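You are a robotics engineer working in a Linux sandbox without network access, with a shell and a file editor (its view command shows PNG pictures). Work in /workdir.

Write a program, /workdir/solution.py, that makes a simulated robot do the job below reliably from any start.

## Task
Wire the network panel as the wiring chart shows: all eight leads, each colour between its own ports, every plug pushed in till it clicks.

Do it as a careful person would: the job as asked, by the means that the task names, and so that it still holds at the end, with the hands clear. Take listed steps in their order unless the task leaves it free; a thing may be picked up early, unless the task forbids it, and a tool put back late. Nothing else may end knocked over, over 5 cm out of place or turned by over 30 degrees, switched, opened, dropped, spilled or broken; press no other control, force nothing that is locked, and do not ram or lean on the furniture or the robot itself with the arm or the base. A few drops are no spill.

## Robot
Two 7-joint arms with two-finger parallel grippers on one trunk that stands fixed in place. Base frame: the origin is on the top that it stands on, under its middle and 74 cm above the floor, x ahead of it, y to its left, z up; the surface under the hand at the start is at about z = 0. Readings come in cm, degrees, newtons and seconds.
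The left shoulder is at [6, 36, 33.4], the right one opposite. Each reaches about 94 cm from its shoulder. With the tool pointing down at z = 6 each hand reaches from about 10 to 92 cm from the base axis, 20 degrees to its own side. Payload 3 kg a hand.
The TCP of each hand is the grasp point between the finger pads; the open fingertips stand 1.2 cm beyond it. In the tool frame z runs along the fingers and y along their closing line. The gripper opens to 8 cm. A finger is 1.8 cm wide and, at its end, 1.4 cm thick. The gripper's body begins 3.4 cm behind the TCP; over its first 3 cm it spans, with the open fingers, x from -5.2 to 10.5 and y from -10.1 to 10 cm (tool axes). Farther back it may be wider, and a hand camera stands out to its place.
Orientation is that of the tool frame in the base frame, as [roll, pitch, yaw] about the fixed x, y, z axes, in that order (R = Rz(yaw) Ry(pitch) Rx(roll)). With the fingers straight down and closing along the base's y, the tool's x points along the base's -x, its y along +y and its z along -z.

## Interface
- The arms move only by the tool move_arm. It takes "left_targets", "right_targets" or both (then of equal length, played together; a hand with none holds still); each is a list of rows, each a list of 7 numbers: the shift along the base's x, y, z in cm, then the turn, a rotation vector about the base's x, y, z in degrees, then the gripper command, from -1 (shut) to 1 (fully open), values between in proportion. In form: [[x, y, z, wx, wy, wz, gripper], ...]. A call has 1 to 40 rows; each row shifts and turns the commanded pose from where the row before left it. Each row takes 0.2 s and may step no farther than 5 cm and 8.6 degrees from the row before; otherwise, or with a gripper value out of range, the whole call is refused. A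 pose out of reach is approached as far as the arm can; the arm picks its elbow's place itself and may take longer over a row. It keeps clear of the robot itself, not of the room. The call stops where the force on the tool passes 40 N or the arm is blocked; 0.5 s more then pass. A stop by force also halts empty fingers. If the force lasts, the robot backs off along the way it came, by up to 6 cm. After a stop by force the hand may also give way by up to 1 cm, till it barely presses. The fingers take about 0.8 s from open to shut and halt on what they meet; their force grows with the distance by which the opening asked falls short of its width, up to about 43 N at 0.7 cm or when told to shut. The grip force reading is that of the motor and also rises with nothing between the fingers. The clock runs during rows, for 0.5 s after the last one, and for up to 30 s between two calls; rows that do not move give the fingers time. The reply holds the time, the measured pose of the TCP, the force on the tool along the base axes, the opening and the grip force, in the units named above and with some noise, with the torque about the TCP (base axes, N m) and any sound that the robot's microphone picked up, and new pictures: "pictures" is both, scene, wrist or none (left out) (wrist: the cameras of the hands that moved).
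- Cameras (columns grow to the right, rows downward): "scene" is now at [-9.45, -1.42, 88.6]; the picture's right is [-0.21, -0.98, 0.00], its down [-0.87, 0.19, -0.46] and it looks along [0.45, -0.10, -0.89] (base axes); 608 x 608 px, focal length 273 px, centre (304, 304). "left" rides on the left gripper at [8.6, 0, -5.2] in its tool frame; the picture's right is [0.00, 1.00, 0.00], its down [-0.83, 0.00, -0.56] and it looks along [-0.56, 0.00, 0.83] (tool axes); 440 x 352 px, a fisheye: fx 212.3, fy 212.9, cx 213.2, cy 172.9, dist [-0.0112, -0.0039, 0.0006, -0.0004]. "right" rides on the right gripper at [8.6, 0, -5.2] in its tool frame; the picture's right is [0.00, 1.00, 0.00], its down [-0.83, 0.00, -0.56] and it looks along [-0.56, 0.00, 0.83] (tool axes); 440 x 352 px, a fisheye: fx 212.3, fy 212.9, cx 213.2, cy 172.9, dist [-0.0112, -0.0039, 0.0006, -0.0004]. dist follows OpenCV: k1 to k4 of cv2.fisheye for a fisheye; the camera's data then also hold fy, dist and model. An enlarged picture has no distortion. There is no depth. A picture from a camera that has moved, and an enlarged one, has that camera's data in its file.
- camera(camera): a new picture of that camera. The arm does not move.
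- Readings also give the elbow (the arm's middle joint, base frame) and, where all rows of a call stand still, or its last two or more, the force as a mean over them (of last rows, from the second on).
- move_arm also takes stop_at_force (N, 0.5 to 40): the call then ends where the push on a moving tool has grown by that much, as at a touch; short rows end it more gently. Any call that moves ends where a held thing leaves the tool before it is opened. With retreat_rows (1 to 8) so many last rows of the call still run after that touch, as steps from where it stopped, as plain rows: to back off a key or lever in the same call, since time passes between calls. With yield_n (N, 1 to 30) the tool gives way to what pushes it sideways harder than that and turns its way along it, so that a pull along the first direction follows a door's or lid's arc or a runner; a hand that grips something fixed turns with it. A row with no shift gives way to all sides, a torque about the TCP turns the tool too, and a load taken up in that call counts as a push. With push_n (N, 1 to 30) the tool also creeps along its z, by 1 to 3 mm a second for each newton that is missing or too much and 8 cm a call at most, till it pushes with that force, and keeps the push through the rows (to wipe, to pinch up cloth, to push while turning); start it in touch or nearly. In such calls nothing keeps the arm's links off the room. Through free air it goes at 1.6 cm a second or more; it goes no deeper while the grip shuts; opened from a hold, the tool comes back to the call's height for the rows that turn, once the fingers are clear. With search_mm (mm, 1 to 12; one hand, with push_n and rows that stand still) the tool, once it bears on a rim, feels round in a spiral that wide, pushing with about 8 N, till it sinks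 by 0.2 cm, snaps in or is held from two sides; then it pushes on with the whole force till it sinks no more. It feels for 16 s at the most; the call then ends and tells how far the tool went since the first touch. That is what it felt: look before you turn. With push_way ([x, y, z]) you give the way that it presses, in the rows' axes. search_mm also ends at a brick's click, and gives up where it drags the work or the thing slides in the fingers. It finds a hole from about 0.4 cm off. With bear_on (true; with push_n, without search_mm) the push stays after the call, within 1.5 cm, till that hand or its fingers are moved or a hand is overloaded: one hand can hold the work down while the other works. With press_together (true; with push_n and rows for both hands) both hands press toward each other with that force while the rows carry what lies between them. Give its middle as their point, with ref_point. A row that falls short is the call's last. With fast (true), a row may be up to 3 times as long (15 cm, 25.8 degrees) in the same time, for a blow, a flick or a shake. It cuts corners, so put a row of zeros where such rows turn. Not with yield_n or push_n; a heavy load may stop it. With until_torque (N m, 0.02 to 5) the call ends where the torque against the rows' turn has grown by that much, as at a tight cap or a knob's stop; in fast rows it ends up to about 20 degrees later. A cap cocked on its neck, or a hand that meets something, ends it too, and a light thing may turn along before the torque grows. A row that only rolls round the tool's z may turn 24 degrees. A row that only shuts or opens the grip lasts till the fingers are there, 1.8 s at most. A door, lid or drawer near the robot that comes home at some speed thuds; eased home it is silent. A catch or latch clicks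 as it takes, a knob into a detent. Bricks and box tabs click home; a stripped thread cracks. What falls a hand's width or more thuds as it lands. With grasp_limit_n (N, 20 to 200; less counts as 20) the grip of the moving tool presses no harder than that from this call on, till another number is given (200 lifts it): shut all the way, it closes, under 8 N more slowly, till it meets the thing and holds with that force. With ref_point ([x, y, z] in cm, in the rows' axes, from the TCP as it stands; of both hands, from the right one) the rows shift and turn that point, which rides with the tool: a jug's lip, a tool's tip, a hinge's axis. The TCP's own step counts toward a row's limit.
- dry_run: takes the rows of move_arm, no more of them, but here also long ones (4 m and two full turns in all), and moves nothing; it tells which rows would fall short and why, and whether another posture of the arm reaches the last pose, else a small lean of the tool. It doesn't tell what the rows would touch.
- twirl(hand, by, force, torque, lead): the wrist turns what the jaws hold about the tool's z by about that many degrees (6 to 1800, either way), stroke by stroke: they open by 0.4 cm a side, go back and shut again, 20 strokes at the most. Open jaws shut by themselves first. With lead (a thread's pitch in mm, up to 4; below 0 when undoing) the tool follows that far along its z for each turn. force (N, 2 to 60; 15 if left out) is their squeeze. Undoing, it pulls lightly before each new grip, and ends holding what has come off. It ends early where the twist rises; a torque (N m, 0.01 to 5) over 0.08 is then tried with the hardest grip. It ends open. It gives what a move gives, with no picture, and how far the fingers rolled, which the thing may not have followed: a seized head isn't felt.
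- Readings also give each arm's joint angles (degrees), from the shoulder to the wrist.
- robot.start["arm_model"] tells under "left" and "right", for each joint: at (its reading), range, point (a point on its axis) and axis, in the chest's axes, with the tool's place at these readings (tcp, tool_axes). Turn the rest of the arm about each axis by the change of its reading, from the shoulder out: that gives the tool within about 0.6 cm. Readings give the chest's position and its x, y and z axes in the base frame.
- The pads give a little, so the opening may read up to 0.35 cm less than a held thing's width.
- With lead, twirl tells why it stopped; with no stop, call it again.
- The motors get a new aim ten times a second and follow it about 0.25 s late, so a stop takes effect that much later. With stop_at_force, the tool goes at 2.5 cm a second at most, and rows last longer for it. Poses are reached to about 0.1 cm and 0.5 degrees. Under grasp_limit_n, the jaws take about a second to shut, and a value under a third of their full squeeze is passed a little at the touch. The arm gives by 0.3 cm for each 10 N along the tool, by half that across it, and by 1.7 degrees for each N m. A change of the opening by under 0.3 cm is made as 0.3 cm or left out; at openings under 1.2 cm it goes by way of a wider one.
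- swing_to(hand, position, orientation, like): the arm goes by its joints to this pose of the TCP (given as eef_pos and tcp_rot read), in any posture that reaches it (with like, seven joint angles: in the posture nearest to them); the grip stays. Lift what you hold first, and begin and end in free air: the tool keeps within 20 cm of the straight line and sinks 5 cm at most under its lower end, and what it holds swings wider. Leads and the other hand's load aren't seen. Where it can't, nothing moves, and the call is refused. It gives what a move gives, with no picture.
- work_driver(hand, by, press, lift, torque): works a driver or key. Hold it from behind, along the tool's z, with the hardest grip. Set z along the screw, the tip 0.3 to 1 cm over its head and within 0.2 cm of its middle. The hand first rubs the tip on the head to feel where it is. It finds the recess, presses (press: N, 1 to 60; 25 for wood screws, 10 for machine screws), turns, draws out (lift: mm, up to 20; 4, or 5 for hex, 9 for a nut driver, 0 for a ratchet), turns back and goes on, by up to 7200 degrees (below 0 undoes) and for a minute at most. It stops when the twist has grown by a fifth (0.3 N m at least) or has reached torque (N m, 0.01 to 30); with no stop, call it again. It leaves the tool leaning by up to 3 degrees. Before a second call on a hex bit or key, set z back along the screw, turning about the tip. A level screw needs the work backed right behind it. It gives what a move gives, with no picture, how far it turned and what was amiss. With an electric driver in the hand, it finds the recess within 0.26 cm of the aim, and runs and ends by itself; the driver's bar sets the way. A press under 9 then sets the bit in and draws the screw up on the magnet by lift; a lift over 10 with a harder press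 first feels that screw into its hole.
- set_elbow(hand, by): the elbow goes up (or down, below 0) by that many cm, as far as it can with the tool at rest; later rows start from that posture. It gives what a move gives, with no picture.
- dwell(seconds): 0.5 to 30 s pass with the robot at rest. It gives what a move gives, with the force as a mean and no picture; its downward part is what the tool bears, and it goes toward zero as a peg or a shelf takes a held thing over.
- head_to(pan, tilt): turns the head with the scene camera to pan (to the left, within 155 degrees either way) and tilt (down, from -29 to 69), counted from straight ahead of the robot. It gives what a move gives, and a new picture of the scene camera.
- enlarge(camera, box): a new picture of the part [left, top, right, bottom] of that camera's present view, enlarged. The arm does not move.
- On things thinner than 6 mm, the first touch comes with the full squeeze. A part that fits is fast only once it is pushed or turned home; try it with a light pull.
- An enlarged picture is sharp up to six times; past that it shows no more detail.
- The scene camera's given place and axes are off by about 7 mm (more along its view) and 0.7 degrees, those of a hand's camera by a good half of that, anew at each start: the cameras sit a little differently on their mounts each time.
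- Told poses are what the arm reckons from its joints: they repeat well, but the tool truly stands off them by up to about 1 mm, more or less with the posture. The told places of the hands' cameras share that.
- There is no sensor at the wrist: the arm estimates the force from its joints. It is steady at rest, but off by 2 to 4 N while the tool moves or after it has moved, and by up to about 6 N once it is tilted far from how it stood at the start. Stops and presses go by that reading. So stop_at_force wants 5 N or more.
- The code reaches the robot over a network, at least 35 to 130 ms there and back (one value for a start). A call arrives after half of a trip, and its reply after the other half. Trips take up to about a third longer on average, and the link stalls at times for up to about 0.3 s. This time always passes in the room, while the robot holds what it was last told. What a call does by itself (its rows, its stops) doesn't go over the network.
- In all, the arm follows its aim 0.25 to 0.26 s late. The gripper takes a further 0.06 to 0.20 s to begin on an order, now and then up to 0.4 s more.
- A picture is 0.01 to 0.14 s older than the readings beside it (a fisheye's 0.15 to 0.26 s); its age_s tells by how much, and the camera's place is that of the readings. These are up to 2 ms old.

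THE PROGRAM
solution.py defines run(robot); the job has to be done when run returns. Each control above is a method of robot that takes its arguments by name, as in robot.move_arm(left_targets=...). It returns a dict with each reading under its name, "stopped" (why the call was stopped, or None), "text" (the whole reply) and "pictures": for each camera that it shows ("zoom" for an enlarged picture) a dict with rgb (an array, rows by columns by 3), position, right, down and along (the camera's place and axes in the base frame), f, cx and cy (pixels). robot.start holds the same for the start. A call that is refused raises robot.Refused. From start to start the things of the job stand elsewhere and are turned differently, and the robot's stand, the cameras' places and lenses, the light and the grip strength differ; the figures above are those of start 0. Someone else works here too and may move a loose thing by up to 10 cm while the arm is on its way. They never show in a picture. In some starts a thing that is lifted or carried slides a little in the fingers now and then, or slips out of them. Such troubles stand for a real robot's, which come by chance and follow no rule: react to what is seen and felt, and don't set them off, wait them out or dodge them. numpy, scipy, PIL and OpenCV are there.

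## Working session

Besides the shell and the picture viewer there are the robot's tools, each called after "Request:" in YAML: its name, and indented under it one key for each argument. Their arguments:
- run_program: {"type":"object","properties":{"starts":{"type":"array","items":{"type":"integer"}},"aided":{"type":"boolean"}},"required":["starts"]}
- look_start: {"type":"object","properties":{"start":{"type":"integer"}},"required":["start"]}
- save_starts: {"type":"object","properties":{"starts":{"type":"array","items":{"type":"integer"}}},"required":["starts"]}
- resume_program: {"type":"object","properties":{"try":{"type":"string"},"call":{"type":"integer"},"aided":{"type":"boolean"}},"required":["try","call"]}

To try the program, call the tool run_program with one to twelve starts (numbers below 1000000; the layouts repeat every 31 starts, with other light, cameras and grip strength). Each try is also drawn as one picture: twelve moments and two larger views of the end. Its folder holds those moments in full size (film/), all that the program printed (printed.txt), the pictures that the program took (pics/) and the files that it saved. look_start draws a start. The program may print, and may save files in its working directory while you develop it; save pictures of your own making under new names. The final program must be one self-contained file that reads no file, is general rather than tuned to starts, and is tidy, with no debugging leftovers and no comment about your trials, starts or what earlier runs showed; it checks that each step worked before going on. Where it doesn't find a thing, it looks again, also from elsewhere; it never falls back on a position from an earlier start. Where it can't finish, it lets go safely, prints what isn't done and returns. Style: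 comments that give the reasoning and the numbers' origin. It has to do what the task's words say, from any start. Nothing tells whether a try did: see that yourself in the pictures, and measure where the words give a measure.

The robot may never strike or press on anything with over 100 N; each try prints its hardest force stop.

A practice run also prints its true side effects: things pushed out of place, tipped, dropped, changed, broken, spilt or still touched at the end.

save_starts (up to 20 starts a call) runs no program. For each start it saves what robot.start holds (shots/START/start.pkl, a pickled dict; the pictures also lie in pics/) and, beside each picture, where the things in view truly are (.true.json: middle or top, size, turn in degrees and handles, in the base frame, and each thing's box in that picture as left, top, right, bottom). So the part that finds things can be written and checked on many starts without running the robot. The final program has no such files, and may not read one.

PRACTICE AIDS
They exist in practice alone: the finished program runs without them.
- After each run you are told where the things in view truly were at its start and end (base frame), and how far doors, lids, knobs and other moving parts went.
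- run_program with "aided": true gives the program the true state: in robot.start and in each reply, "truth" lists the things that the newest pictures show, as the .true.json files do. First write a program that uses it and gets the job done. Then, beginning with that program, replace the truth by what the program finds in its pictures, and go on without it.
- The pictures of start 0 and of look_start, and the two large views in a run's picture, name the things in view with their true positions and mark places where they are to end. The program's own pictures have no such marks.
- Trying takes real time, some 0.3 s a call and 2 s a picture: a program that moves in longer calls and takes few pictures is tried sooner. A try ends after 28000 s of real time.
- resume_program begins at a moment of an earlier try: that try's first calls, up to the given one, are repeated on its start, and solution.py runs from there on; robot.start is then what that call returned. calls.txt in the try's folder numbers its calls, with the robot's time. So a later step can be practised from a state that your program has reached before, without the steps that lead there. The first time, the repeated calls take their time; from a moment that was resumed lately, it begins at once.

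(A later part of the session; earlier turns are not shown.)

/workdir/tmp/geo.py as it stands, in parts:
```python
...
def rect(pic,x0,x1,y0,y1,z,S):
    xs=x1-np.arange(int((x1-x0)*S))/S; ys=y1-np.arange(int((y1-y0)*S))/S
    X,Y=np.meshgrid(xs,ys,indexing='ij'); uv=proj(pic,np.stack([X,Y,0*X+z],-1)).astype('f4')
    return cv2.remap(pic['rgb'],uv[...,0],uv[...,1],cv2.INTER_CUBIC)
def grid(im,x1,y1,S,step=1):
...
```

```bash
cd /workdir; ls; ls tmp runs; grep -E "try|depth|heard" runs/010_start0/printed.txt | head -80
```

```text
pics
runs
shots
solution.py
start0
tmp
runs:
002_start1
003_start0
004_start0
005_start0
006_start0
007_start0
008_start0
009_start0
010_start0

tmp:
a.png
b.png
ba.py
ba0.pkl
base.py
geo.py
m0.png
m1.png
mont.py
pl.py
tile.py
try 0.1 0 0
   depth 0.12
try 0.2 0 0
   depth 0.06
try -0.1 0 0
   depth 0.74
try -0.2 0 0
   depth 0.15
try 0 0.15 0
   depth 0.01
try 0 -0.15 0
   depth 0.2
try 0 0 5
   depth 0.16
try 0 0 -5
   depth 0.63
try 0.35 0 0
   depth 0.02
73.3 left [38.82, 8.14, 5.16] [-179.9, 47.3, -0.7] op 1.42 F [1.8, -1.0, 2.5] stopped in row 8 (left hand): it sank and bears again, or is held from two sides; the commanded pose is now the measured one ['the left tool went since the first touch: [-0.34, -0.02, -1.32]', 'heard: snap', 'stopped in row 8 (left hand): it sank and bears again, or is held from two sides; the commanded pose is now the measured one']
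   depth 1.34
try 0.1 0 0
   depth 0.33
try 0.2 0 0
   depth 0.25
try -0.1 0 0
   depth 0.19
try -0.2 0 0
   depth 0.1
try 0 0.15 0
   depth 0.06
try 0 -0.15 0
   depth 0.12
try 0 0 5
   depth 0.33
try 0 0 -5
   depth 0.23
try 0.35 0 0
   depth 0.04
   depth 0.6
```

```bash
cd /workdir; cat solution.py; echo ------; cat tmp/geo.py; echo -----; cat tmp/ba.py
```

```text
import numpy as np, pickle
from scipy.spatial.transform import Rotation as Rot
def Rof(r,h): return Rot.from_euler('xyz', r[h+'_tcp_rot'], degrees=True).as_matrix()
DOWN=np.diag([-1.,1,-1])
Ry=lambda a: Rot.from_euler('y',a,degrees=True).as_matrix()
Rx=lambda a: Rot.from_euler('x',a,degrees=True).as_matrix()
Rz=lambda a: Rot.from_euler('z',a,degrees=True).as_matrix()
CP=np.array([8.6,0,-5.2]); CR=np.array([[0,1,0],[-.8274,0,-.5616],[-.5616,0,.8274]]).T
class B:
    def __init__(s,robot): s.rb=robot; s.r=robot.start; s.log=[]; s.g={h:s.r[h+'_opening']/4-1 for h in('left','right')}
    def pose(s,h): return np.array(s.r[h+'_eef_pos']),Rof(s.r,h)
    def goto(s,h,p,R=None,g=None,step=4,tail=1,**k):
        p0,R0=s.pose(h)
        if R is None: R=R0
        if g is None: g=s.g[h]
        g=float(np.clip(g,-1,1)); s.g[h]=g
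        d=np.array(p)-p0; w=np.degrees(Rot.from_matrix(R@R0.T).as_rotvec())
        n=int(max(np.linalg.norm(d)/step,np.linalg.norm(w)/8))+1
        rows=[list(d/n)+list(w/n)+[g]]*n+[[0]*6+[g]]*tail
        s.r=r=s.rb.move_arm(**{h+'_targets':rows},**k); s.say(h); return r
    def say(s,h):
        r=s.r
        extra=[l for l in r['text'].split('\n') if not l.startswith(('left','right','chest','head','clock'))]
        print(r['clock'],h,r[h+'_eef_pos'],r[h+'_tcp_rot'],'op',r[h+'_opening'],'F',r[h+'_ft_force'],r['stopped'],extra)
    def look(s,h,P,half):
        p,R=s.pose(h); c=p+R@CP; q=(R@CR).T@(np.array(P)-c)
        th=np.arctan2(np.hypot(q[0],q[1]),q[2]); d=q[:2]/max(np.hypot(q[0],q[1]),1e-9)*th*212.5
        u,v=213.2+d[0],172.9+d[1]; w=np.arctan(half/np.linalg.norm(q))*212.5
        box=[int(max(u-w,0)),int(max(v-w,0)),int(min(u+w,440)),int(min(v+w,352))]
        r=s.rb.enlarge(camera=h,box=box); s.log.append((h,r['pictures']['zoom'],np.array(r.get(h+'_eef_pos',p)),R,box)); return r
    def scene(s,P,half):
        pic=s.sc if hasattr(s,'sc') else s.rb.camera(camera='scene')['pictures']['scene']; s.sc=pic
        q=np.array(P)-pic['position']; z=q@pic['along']
        u=pic['cx']+pic['f']*(q@pic['right'])/z; v=pic['cy']+pic['f']*(q@pic['down'])/z
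        w=half*pic['f']/z
        r=s.rb.enlarge(camera='scene',box=[int(u-w),int(v-w),int(u+w),int(v+w)]); s.log.append(('scene',r['pictures']['zoom'],None,None,None)); return r
    def view(s,h,P,dist,yaw,tilt,half):
        R=Rz(yaw)@Ry(34-tilt)@DOWN; c=np.array(P)-dist*(R@CR)[:,2]
        s.goto(h,c-R@CP,R,tail=2); return s.look(h,P,half)
def pickR(yaw,th):  # tip heading yaw, tilt th from the vertical, camera over the tip
    return Rz(yaw)@Ry(-th)@Rz(180)@DOWN
def insR(yaw,al):   # hand leans toward heading yaw
    return Rz(yaw)@Ry(al)@Rz(180)@DOWN
PO=np.array([26.35,-8.08,3.4]); PY=-1.18
def port(u,v): return PO+Rz(PY)@np.array([u,v,0])
def _via(s,h,p,R,yaws,**k):
    for y in yaws: s.goto(h,p,Rz(y)@DOWN,tail=0)
    return s.goto(h,p,R,**k)
B.via=_via
def _push(s,h,way,n,rows=8,**k):
    s.r=s.rb.move_arm(**{h+'_targets':[[0]*6+[s.g[h]]]*rows},push_n=n,push_way=list(way),**k); s.say(h); return s.r
B.push=_push
def run(robot):
    b=B(robot); h='left'
    b.goto('right',[40,-50,30],DOWN)
    b.via(h,[55,25,15],pickR(12,45),[-90,-180],g=-.25)
    for c,yaw,off,z,tip,v in [([55.03,20.9,0],12,1.1,.65,1.3,16.5),([44.3,24.1,0],-1,1.25,.6,.95,12.7)]:
        t=Rz(yaw)@[1,0,0]; front=np.array(c)+off*t
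        P=front-1.8*t+[0,0,1.55]; R=pickR(yaw,45)
        b.goto(h,P+[0,0,6],R,g=-.4)
        b.goto(h,P,step=1.5,stop_at_force=10); b.goto(h,P,g=-1,tail=5); d=b.pose(h)[0][2]-z
        b.goto(h,P+[0,0,15],step=2); b.look(h,b.pose(h)[0]+t,3)
        R=insR(PY,45); T=port(11.2,v); Q=T+Rz(PY)@np.array([d,0,1.8+tip])
        b.goto(h,Q+[0,4,15],R); b.goto(h,Q+[0,0,2],R); b.look(h,b.pose(h)[0]-[1,0,1],3)
        for du,dv,da in [(.1,0,0),(.2,0,0),(-.1,0,0),(-.2,0,0),(0,.15,0),(0,-.15,0),(0,0,5),(0,0,-5),(.35,0,0)]:
            print('try',du,dv,da)
            tp=T+[du,dv,0]; q=tp+Ry(da)@(Q-T); R2=Ry(da)@R
            b.goto(h,q+[0,0,.4],R2,tail=2)
            b.goto(h,q+[0,0,-tip-.5],R2,step=.15,stop_at_force=9,tail=0)
            print('   depth',round(q[2]-b.pose(h)[0][2],2))
            if du==.35:
                b.push(h,[0,0,-1],20,search_mm=4); print('   depth',round(q[2]-b.pose(h)[0][2],2))
            else: b.goto(h,b.pose(h)[0]+[0,0,1.8],step=.5)
        b.look(h,b.pose(h)[0]-[1,0,1],3)
        p,_=b.pose(h); b.goto(h,p+[0,0,.3],g=2.1/4-1,tail=3)
        b.goto(h,p-5*R[:,2]); b.goto(h,p-5*R[:,2]+[0,5,14]); b.scene([35,14,5],18)
------
import pickle,numpy as np,cv2
def proj(pic,P):
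    q=P-pic['position']; z=q@pic['along']
    return np.stack([pic['cx']+pic['f']*(q@pic['right'])/z, pic['cy']+pic['f']*(q@pic['down'])/z],-1)
def rect(pic,x0,x1,y0,y1,z,S):
    xs=x1-np.arange(int((x1-x0)*S))/S; ys=y1-np.arange(int((y1-y0)*S))/S
    X,Y=np.meshgrid(xs,ys,indexing='ij'); uv=proj(pic,np.stack([X,Y,0*X+z],-1)).astype('f4')
    return cv2.remap(pic['rgb'],uv[...,0],uv[...,1],cv2.INTER_CUBIC)
def grid(im,x1,y1,S,step=1):
    im=im[...,::-1].copy(); o=im.copy()
    for k in range(-70,90,step):
        r=int(round((x1-k)*S)); c=int(round((y1-k)*S))
        cv2.line(o,(0,r),(o.shape[1],r),(255,255,0),1); cv2.line(o,(c,0),(c,o.shape[0]),(255,255,0),1)
    im=cv2.addWeighted(im,.7,o,.3,0)
    for k in range(-70,90,step):
        r=int(round((x1-k)*S)); c=int(round((y1-k)*S))
        cv2.putText(im,str(k),(0,r-2),0,.4,(0,255,255),1); cv2.putText(im,str(k),(c+2,12),0,.4,(0,255,255),1)
    return im
-----
import sys; sys.path.insert(0,'tmp')
from geo import *
from scipy.optimize import least_squares
from scipy.spatial.transform import Rotation as Rot
log=pickle.load(open('runs/006_start0/log.pkl','rb'))
ports=dict(mL=(38.1,8.45,'L'),mP=(38.05,4.55,'P'),A=(37.9,-2.95,'P'),B=(37.85,-6.65,'P'),C=(37.8,-10.35,'P'),D=(37.7,-14.05,'P'),dP=(37.55,-21.55,'P'),dL=(37.5,-25.45,'L'),
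 tU=(26.6,6.9,'U'),rU=(26.4,-1.3,'U'),rW=(26.35,-4.8,'L'),rP=(26.3,-8.3,'P'),r1=(26.25,-11.8,'L'),r2=(26.2,-15.3,'L'),lP=(26.05,-21.55,'P'),lL=(26.0,-25.45,'L'))
names=list(ports); X=np.array([[*ports[k][:2],3.] for k in names])
S=25
def templ(k):
    g=(np.arange(-30,31))/S; a,b=np.meshgrid(g,g,indexing='ij')
    box=lambda w,h: np.maximum(abs(b)-w/2,abs(a)-h/2)
    o=box(2.1,1.8); i={'L':box(1.4,1.05),'U':box(1.45,.68),'P':np.hypot(a,b)-.38}[k]
    T=np.exp(-(o/.07)**2)+np.exp(-(i/.07)**2); M=(o<.06)&(i>-.06)
    return T.astype('f4'),M.astype('f4')
def cam(e,v):
    h,pic,p,R,_=e
    dR=R@Rot.from_rotvec(np.radians(v[3:6])).as_matrix()@R.T
    q=dict(pic); q['position']=pic['position']+R@v[:3]
    for k in('right','down','along'): q[k]=dR@pic[k]
    return q
v=np.zeros(6); E=log[1:12]
for it in range(4):
    obs=[]
    for i,e in enumerate(E):
        c=cam(e,v); g=cv2.cvtColor(c['rgb'],cv2.COLOR_RGB2GRAY).astype('f4')
        for j,k in enumerate(names):
            m=30+(25 if it==0 else 10); t=np.arange(-m,m+1)/S; a,b=np.meshgrid(t,t,indexing='ij')
            P=X[j]+np.stack([a,b,0*a],-1)@Rot.from_euler('z',-1,degrees=True).as_matrix().T; uv=proj(c,P).astype('f4')
            if uv.min()<0 or uv.max()>=g.shape[0]: continue
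            pa=cv2.remap(g,uv[...,0],uv[...,1],cv2.INTER_CUBIC)
            T,M=templ(ports[k][2]); r=np.nan_to_num(cv2.matchTemplate(pa,T,cv2.TM_CCOEFF_NORMED,mask=M))
            y,x=np.unravel_index(r.argmax(),r.shape)
            if r.max()<.6 or min(x,y)==0 or max(x,y)==r.shape[0]-1: continue
            sub=lambda l,c,r:.5*(l-r)/(l-2*c+r)
            yy=y+sub(*r[y-1:y+2,x])+30; xx=x+sub(*r[y,x-1:x+2])+30
            w=np.array([cv2.getRectSubPix(uv[...,q].copy(),(1,1),(xx,yy))[0,0] for q in(0,1)])
            obs.append((i,j,w,r.max()))
    def res(z):
        cs=[cam(e,z[:6]) for e in E]; Y=z[6:].reshape(-1,3)
        return np.concatenate([(proj(cs[i],Y[j])-w)/cs[i]['f']*np.linalg.norm(Y[j]-cs[i]['position']) for i,j,w,_ in obs])
    s=least_squares(res,np.r_[v,X.ravel()],loss='soft_l1',f_scale=.1); v=s.x[:6]; X=s.x[6:].reshape(-1,3)
    print(len(obs),np.mean([o[3] for o in obs]),v.round(3),np.sqrt(np.mean(s.fun**2)))
r=s.fun.reshape(-1,2)
for i in range(len(E)):
    m=[o[0]==i for o in obs]; print(i,sum(m),r[m].mean(0).round(3),r[m].std(0).round(3))
c=X.mean(0); d=X[0]-X[7]+X[8]-X[15]; a=np.arctan2(-d[0],d[1]); print(c,np.degrees(a))
L=(X-X[11])@Rot.from_euler('z',a).as_matrix()
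for k,l,x in zip(names,L,X): print(k,l.round(2),x.round(2))
pickle.dump((v,X,names),open('tmp/ba0.pkl','wb'))
```

```bash
cd /workdir; cut -c1-230 runs/010_start0/printed.txt | head -120
```

```text
2.0 right [40.0, -50.0, 29.99] [179.9, -0.1, -179.9] op 8.0 F [-0.8, 0.1, -0.5] None []
5.0 left [55.05, 25.08, 14.96] [-179.8, 0.2, 89.9] op 8.0 F [-1.5, -0.5, -0.3] None []
8.1 left [55.05, 25.01, 14.99] [179.8, -0.1, 0.0] op 8.0 F [-0.5, -2.3, -1.1] None []
10.3 left [54.98, 25.01, 15.05] [179.8, -45.2, 12.2] op 3.02 F [-3.2, -2.0, -3.5] None []
11.8 left [54.29, 20.72, 7.5] [179.9, -45.2, 12.1] op 2.44 F [-1.8, -1.3, -2.5] None []
15.0 left [54.32, 20.77, 1.53] [179.9, -45.1, 12.1] op 2.44 F [-2.7, -2.4, -0.8] None []
17.0 left [54.42, 20.72, 1.55] [-179.8, -44.7, 11.9] op 1.42 F [-2.0, -3.0, -0.6] None []
19.5 left [54.28, 20.76, 16.61] [-179.8, -44.7, 11.9] op 1.42 F [-3.3, -1.2, -3.4] None []
22.8 left [38.85, 12.05, 21.59] [179.5, 44.9, -1.6] op 1.42 F [2.3, -1.2, 0.3] None []
24.5 left [38.71, 8.22, 8.45] [-179.6, 44.7, -0.5] op 1.42 F [1.6, -1.4, 0.9] None []
try 0.1 0 0
25.8 left [38.93, 8.16, 6.89] [179.9, 45.2, -1.5] op 1.42 F [1.9, -0.4, 1.3] None []
27.8 left [38.92, 8.12, 6.38] [179.8, 45.2, -1.5] op 1.42 F [-0.4, -2.1, 2.5] stopped in row 7 (left hand): the force on the tool changed by as much as was asked; the commanded pose now lies on the row's line, as far along as the 
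   depth 0.12
29.4 left [38.95, 8.22, 8.18] [179.9, 45.2, -1.5] op 1.42 F [0.9, -1.9, 0.1] None []
try 0.2 0 0
30.7 left [38.96, 8.1, 6.9] [179.9, 44.9, -1.1] op 1.42 F [0.4, -2.8, 0.8] None []
32.6 left [38.96, 8.09, 6.44] [179.8, 44.9, -1.1] op 1.42 F [0.5, -2.3, 2.5] stopped in row 6 (left hand): the force on the tool changed by as much as was asked; the commanded pose now lies on the row's line, as far along as the t
   depth 0.06
34.2 left [38.96, 8.16, 8.19] [179.9, 44.9, -1.1] op 1.42 F [0.4, 1.2, -1.1] None []
try -0.1 0 0
35.4 left [38.7, 8.13, 6.94] [179.9, 44.9, -1.1] op 1.42 F [0.2, -2.0, 0.0] None []
38.1 left [38.7, 8.1, 5.76] [179.8, 44.9, -1.6] op 1.42 F [-0.3, -1.5, 1.1] stopped in row 11 (left hand): the force on the tool changed by as much as was asked; the commanded pose now lies on the row's line, as far along as the t
   depth 0.74
39.7 left [38.74, 8.08, 7.56] [179.9, 44.9, -1.6] op 1.42 F [0.8, -1.0, 0.1] None []
try -0.2 0 0
41.0 left [38.52, 8.23, 6.94] [180.0, 45.4, -1.0] op 1.42 F [0.6, -0.6, 0.0] None []
42.8 left [38.63, 8.18, 6.35] [180.0, 45.4, -1.0] op 1.42 F [1.4, -1.6, 1.0] stopped in row 6 (left hand): the force on the tool changed by as much as was asked; the commanded pose now lies on the row's line, as far along as the t
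   depth 0.15
44.4 left [38.52, 8.21, 8.11] [180.0, 45.4, -1.0] op 1.42 F [-0.3, -2.2, -0.5] None []
try 0 0.15 0
45.6 left [38.84, 8.29, 6.9] [-179.8, 44.5, -1.3] op 1.42 F [0.1, -1.2, 0.4] None []
47.6 left [38.86, 8.27, 6.49] [-179.5, 44.8, -0.8] op 1.42 F [1.0, -1.2, 0.2] stopped in row 6 (left hand): the force on the tool changed by as much as was asked; the commanded pose now lies on the row's line, as far along as the 
   depth 0.01
49.2 left [38.88, 8.32, 8.28] [-179.5, 44.9, -0.8] op 1.42 F [1.0, -1.3, -0.5] None []
try 0 -0.15 0
50.4 left [38.77, 8.05, 6.88] [179.8, 44.9, -1.3] op 1.42 F [1.5, -1.0, 0.8] None []
52.2 left [38.66, 8.08, 6.3] [179.8, 45.0, -1.3] op 1.42 F [0.5, -0.9, -0.5] stopped in row 6 (left hand): the force on the tool changed by as much as was asked; the commanded pose now lies on the row's line, as far along as the t
   depth 0.2
53.9 left [38.7, 8.04, 8.13] [179.8, 45.0, -1.3] op 1.42 F [1.6, -0.5, 0.0] None []
try 0 0 5
55.1 left [39.06, 8.16, 6.78] [179.9, 50.1, -1.3] op 1.42 F [1.2, -2.4, -0.1] None []
57.2 left [39.08, 8.14, 6.25] [179.9, 50.1, -1.3] op 1.42 F [1.3, -1.9, 0.1] stopped in row 7 (left hand): the force on the tool changed by as much as was asked; the commanded pose now lies on the row's line, as far along as the t
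   depth 0.16
58.8 left [39.05, 8.13, 8.07] [179.9, 50.0, -1.3] op 1.42 F [0.7, 0.3, -0.9] None []
try 0 0 -5
60.2 left [38.54, 8.22, 7.02] [-180.0, 40.0, -1.1] op 1.42 F [-0.5, -1.1, 2.1] None []
63.0 left [38.48, 8.14, 5.94] [180.0, 40.5, -1.2] op 1.42 F [-0.5, -1.1, 1.0] stopped in row 11 (left hand): the force on the tool changed by as much as was asked; the commanded pose now lies on the row's line, as far along as the
   depth 0.63
64.6 left [38.53, 8.23, 7.72] [179.8, 40.0, -1.3] op 1.42 F [1.5, -1.4, 0.3] None []
try 0.35 0 0
65.8 left [39.16, 8.11, 6.96] [-179.6, 44.7, -0.9] op 1.42 F [0.6, -1.1, -0.7] None []
67.7 left [39.15, 8.17, 6.48] [-179.6, 44.9, -1.0] op 1.42 F [1.7, -1.5, 0.6] stopped in row 6 (left hand): the force on the tool changed by as much as was asked; the commanded pose now lies on the row's line, as far along as the 
   depth 0.02
73.3 left [38.82, 8.14, 5.16] [-179.9, 47.3, -0.7] op 1.42 F [1.8, -1.0, 2.5] stopped in row 8 (left hand): it sank and bears again, or is held from two sides; the commanded pose is now the measured one ['the left tool went since 
   depth 1.34
74.9 left [38.81, 8.14, 5.39] [-179.9, 47.3, -0.7] op 2.12 F [2.6, -0.1, 0.1] None []
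76.1 left [42.31, 8.09, 8.7] [-179.9, 47.3, -0.7] op 2.12 F [-0.3, -1.1, 0.3] None []
77.7 left [42.38, 13.03, 22.74] [180.0, 47.2, -0.7] op 2.12 F [1.0, -1.7, 1.1] None []
82.0 left [43.67, 24.05, 7.45] [-179.9, -45.2, -0.9] op 2.41 F [-3.7, -2.6, -2.0] None []
85.2 left [43.77, 24.07, 1.58] [-179.9, -45.2, -1.0] op 2.41 F [-3.0, -1.4, -1.4] None []
87.2 left [43.77, 24.08, 1.58] [-179.9, -45.2, -1.0] op 1.07 F [-2.9, -1.9, -1.3] None []
89.6 left [43.74, 24.09, 16.52] [-179.9, -45.2, -1.0] op 1.07 F [-3.5, -2.4, -2.9] None []
93.3 left [38.85, 8.4, 21.19] [180.0, 45.2, -1.1] op 1.07 F [-0.2, -0.8, 0.6] None []
94.9 left [38.74, 4.42, 8.13] [-179.9, 45.1, -1.0] op 1.07 F [-0.8, -0.9, 0.5] None []
try 0.1 0 0
96.2 left [38.91, 4.29, 6.54] [-179.9, 44.8, -1.5] op 1.07 F [1.0, -1.1, -1.3] None []
98.6 left [38.89, 4.3, 5.82] [179.9, 45.0, -1.3] op 1.07 F [1.2, -0.6, -2.3] stopped in row 9 (left hand): the force on the tool changed by as much as was asked; the commanded pose now lies on the row's line, as far along as the t
   depth 0.33
100.2 left [38.98, 4.36, 7.69] [179.9, 45.0, -1.3] op 1.07 F [0.6, -1.5, 0.6] None []
try 0.2 0 0
101.5 left [38.96, 4.37, 6.52] [179.9, 45.0, -1.3] op 1.07 F [1.0, 0.0, 0.2] None []
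103.8 left [38.89, 4.32, 5.9] [179.9, 45.1, -1.3] op 1.07 F [1.1, -1.4, 3.0] stopped in row 9 (left hand): the force on the tool changed by as much as was asked; the commanded pose now lies on the row's line, as far along as the t
   depth 0.25
105.5 left [38.91, 4.37, 7.63] [179.9, 45.0, -1.3] op 1.07 F [0.1, -0.6, -1.4] None []
try -0.1 0 0
106.7 left [38.74, 4.41, 6.55] [179.9, 45.0, -1.3] op 1.07 F [1.8, -3.2, 0.1] None []
109.1 left [38.85, 4.31, 5.96] [179.9, 44.9, -1.3] op 1.07 F [2.8, -2.3, 2.8] stopped in row 9 (left hand): the force on the tool changed by as much as was asked; the commanded pose now lies on the row's line, as far along as the 
   depth 0.19
110.7 left [38.7, 4.38, 7.67] [179.9, 45.0, -1.3] op 1.07 F [2.4, -0.4, -0.2] None []
try -0.2 0 0
111.9 left [38.59, 4.41, 6.57] [179.9, 45.0, -1.3] op 1.07 F [0.4, -0.9, 0.8] None []
113.8 left [38.74, 4.34, 6.05] [179.8, 44.9, -1.3] op 1.07 F [3.0, -1.9, 1.0] stopped in row 6 (left hand): the force on the tool changed by as much as was asked; the commanded pose now lies on the row's line, as far along as the 
   depth 0.1
115.4 left [38.63, 4.35, 7.81] [179.9, 45.0, -1.3] op 1.07 F [2.1, 0.0, -1.0] None []
try 0 0.15 0
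116.6 left [38.79, 4.57, 6.56] [-179.5, 44.9, -0.6] op 1.07 F [1.1, -0.5, 0.3] None []
118.7 left [38.77, 4.36, 6.09] [-180.0, 45.1, -1.0] op 1.07 F [-0.3, -2.6, 2.4] stopped in row 7 (left hand): the force on the tool changed by as much as was asked; the commanded pose now lies on the row's line, as far along as th
   depth 0.06
120.3 left [38.73, 4.59, 7.79] [-179.8, 45.1, -0.8] op 1.07 F [-0.3, -1.0, -0.3] None []
try 0 -0.15 0
121.5 left [38.82, 4.16, 6.56] [-179.8, 45.0, -1.3] op 1.07 F [0.7, -0.4, 1.2] None []
123.7 left [38.87, 4.18, 6.03] [-179.8, 45.0, -1.3] op 1.07 F [0.1, 1.3, 0.6] stopped in row 8 (left hand): the force on the tool changed by as much as was asked; the commanded pose now lies on the row's line, as far along as the 
   depth 0.12
125.3 left [38.81, 4.19, 7.84] [-179.8, 45.1, -1.3] op 1.07 F [0.4, -1.2, 0.2] None []
try 0 0 5
126.5 left [38.99, 4.33, 6.44] [179.5, 49.8, -1.0] op 1.07 F [-0.1, 0.8, 0.3] None []
128.9 left [39.0, 4.35, 5.72] [179.6, 50.0, -1.5] op 1.07 F [0.9, 0.5, 0.8] stopped in row 9 (left hand): the force on the tool changed by as much as was asked; the commanded pose now lies on the row's line, as far along as the to
   depth 0.33
130.5 left [39.0, 4.34, 7.56] [179.6, 50.1, -1.5] op 1.07 F [0.9, -0.2, 1.2] None []
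try 0 0 -5
131.9 left [38.58, 4.39, 6.6] [-179.9, 40.0, -1.2] op 1.07 F [0.4, -1.2, 0.2] None []
134.1 left [38.55, 4.33, 5.99] [-179.9, 40.1, -1.1] op 1.07 F [-0.8, -1.7, 3.7] stopped in row 8 (left hand): the force on the tool changed by as much as was asked; the commanded pose now lies on the row's line, as far along as th
   depth 0.23
135.7 left [38.54, 4.35, 7.73] [-179.9, 40.0, -1.2] op 1.07 F [0.4, -1.7, -0.4] None []
try 0.35 0 0
136.9 left [39.18, 4.39, 6.49] [-179.6, 45.0, -0.7] op 1.07 F [1.6, -0.9, 0.8] None []
138.9 left [39.22, 4.4, 6.11] [-179.6, 45.0, -0.7] op 1.07 F [2.0, -1.5, 0.6] stopped in row 6 (left hand): the force on the tool changed by as much as was asked; the commanded pose now lies on the row's line, as far along as the 
   depth 0.04
144.6 left [38.92, 4.34, 5.55] [-179.6, 46.9, -0.1] op 1.07 F [1.3, -0.8, 4.1] stopped in row 8 (left hand): it sank and bears again, or is held from two sides; the commanded pose is now the measured one ['the left tool went since
   depth 0.6
146.1 left [38.89, 4.33, 5.81] [-179.6, 46.9, -0.1] op 2.09 F [0.6, 0.2, 0.9] None []
147.3 left [42.47, 4.3, 9.14] [-179.6, 46.9, 0.0] op 2.09 F [-0.8, -1.0, 0.6] None []
148.9 left [42.47, 9.25, 23.02] [-179.6, 46.9, 0.0] op 2.09 F [-0.3, -1.4, -1.6] None []
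```

View /workdir/start0/pics/000_scene.png

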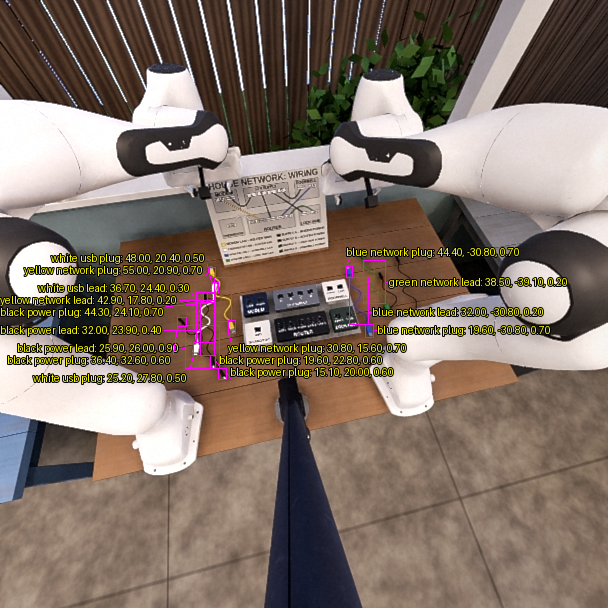

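```bash
cd /workdir; ls runs/010_start0/pics runs/008_start0/pics runs/007_start0/pics| grep png; cat tmp/tile.py; python tmp/tile.py tmp/a.png 4 440 runs/010_start0/pics/*zoom*.png
```

```text
000_left.png
000_right.png
000_scene.png
019_zoom.png
023_zoom.png
025_zoom.png
026_scene.png
027_zoom.png
029_zoom.png
032_zoom.png
033_zoom.png
035_zoom.png
037_zoom.png
040_zoom.png
044_zoom.png
045_zoom.png
000_left.png
000_right.png
000_scene.png
013_scene.png
014_zoom.png
016_zoom.png
018_zoom.png
021_zoom.png
026_zoom.png
029_zoom.png
031_zoom.png
032_zoom.png
033_zoom.png
037_zoom.png
056_zoom.png
068_zoom.png
000_left.png
000_right.png
000_scene.png
012_zoom.png
016_zoom.png
052_zoom.png
056_scene.png
057_zoom.png
063_zoom.png
067_zoom.png
102_zoom.png
107_zoom.png
import sys, cv2, numpy as np
# usage: tile.py out cols cell files...
out,cols,cell=sys.argv[1],int(sys.argv[2]),int(sys.argv[3])
ims=[]
for f in sys.argv[4:]:
    im=cv2.imread(f)
    s=cell/max(im.shape[:2]); im=cv2.resize(im,None,fx=s,fy=s,interpolation=cv2.INTER_AREA if s<1 else cv2.INTER_CUBIC)
    c=np.zeros((cell,cell,3),'u1'); c[:im.shape[0],:im.shape[1]]=im[:cell,:cell]
    cv2.putText(c,f.split('/')[-1][:-4],(3,14),0,0.5,(0,255,255),1)
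    ims.append(c)
while len(ims)%cols: ims.append(0*ims[0])
cv2.imwrite(out,np.vstack([np.hstack(ims[i:i+cols]) for i in range(0,len(ims),cols)]))
```

View /workdir/tmp/a.png

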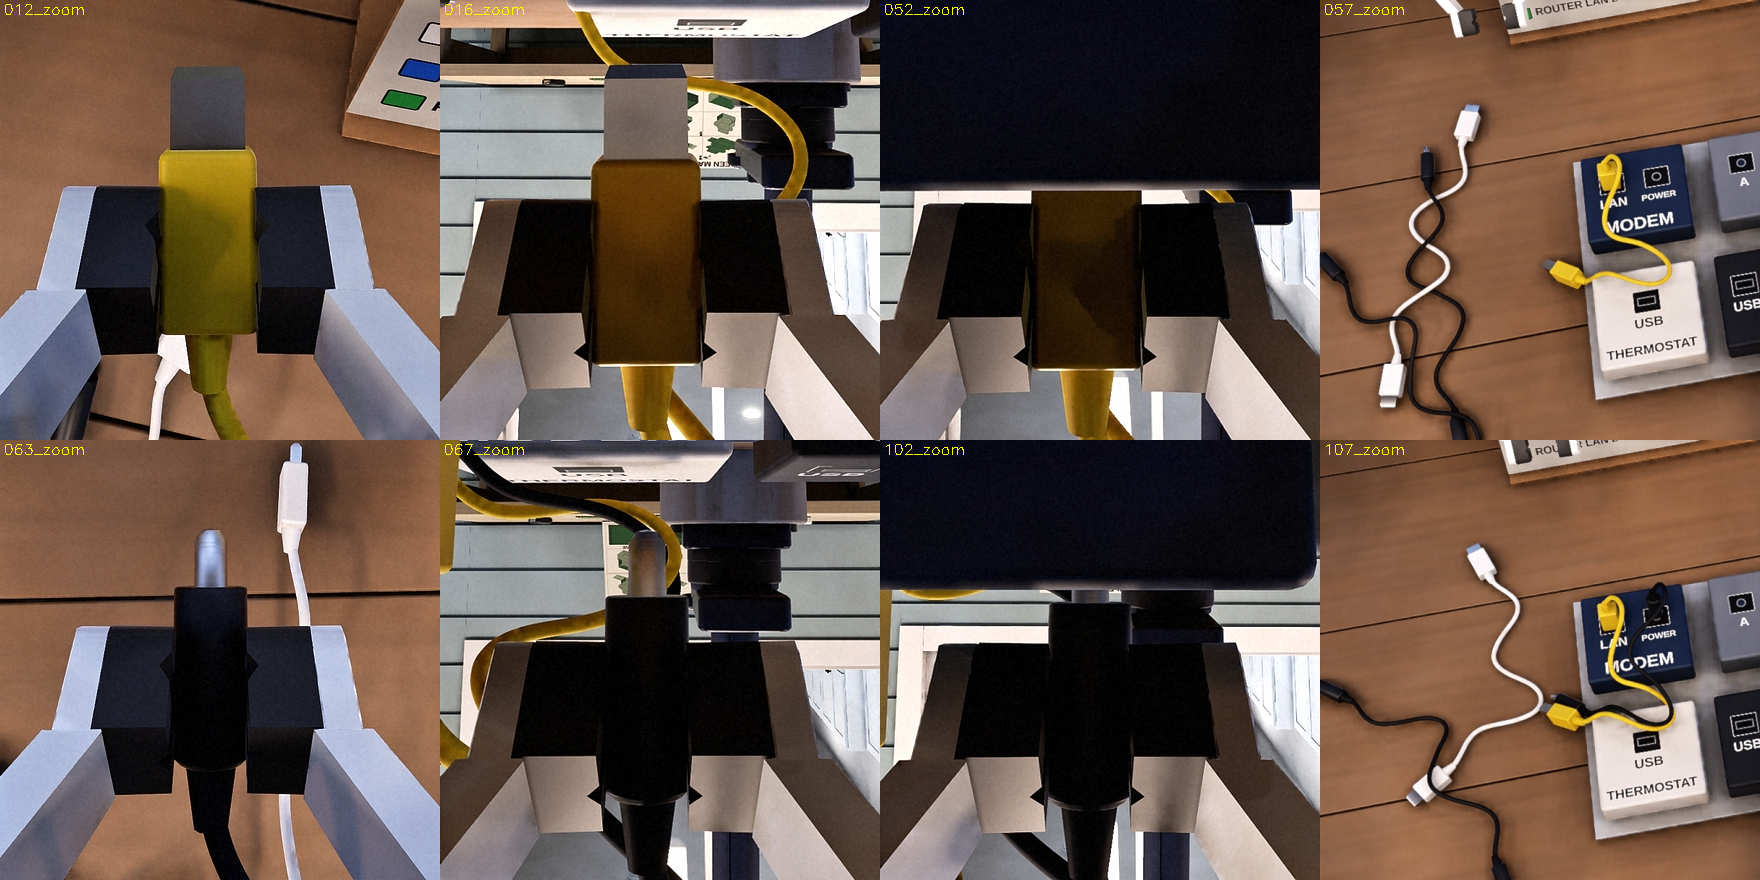

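```bash
cd /workdir
cat > tmp/m.py <<'E'
import sys; sys.path.insert(0,'tmp')
from geo import *
ims=[]
for n in range(20):
    s=pickle.load(open(f'shots/{n}/start.pkl','rb')); pic=s['pictures']['scene']
    im=rect(pic,-10,90,-80,80,0,2.5)[...,::-1].copy(); cv2.putText(im,str(n),(3,16),0,.6,(0,255,255),2); ims.append(im)
cv2.imwrite('tmp/a.png',np.vstack([np.hstack(ims[i:i+4]) for i in range(0,20,4)]))
log=pickle.load(open('runs/006_start0/log.pkl','rb'))
pic=log[0][1]; print([ (l[0],l[4]) for l in log])
cv2.imwrite('tmp/b.png',grid(rect(pic,18,46,-32,16,3.4,25),46,16,25,2))
E
python tmp/m.py
```

```text
[('scene', None), ('left', [89, 49, 336, 296]), ('left', [106, 66, 319, 279]), ('left', [107, 65, 321, 279]), ('left', [105, 66, 319, 280]), ('left', [89, 49, 336, 296]), ('left', [89, 49, 336, 296]), ('left', [89, 49, 336, 296]), ('left', [89, 49, 336, 296]), ('left', [89, 48, 336, 295]), ('left', [88, 50, 335, 297]), ('left', [89, 49, 336, 296]), ('left', [167, 127, 259, 219]), ('left', [175, 135, 249, 209]), ('left', [167, 126, 258, 217]), ('left', [154, 143, 235, 224]), ('left', [273, 266, 323, 316]), ('left', [91, 271, 156, 337])]
```

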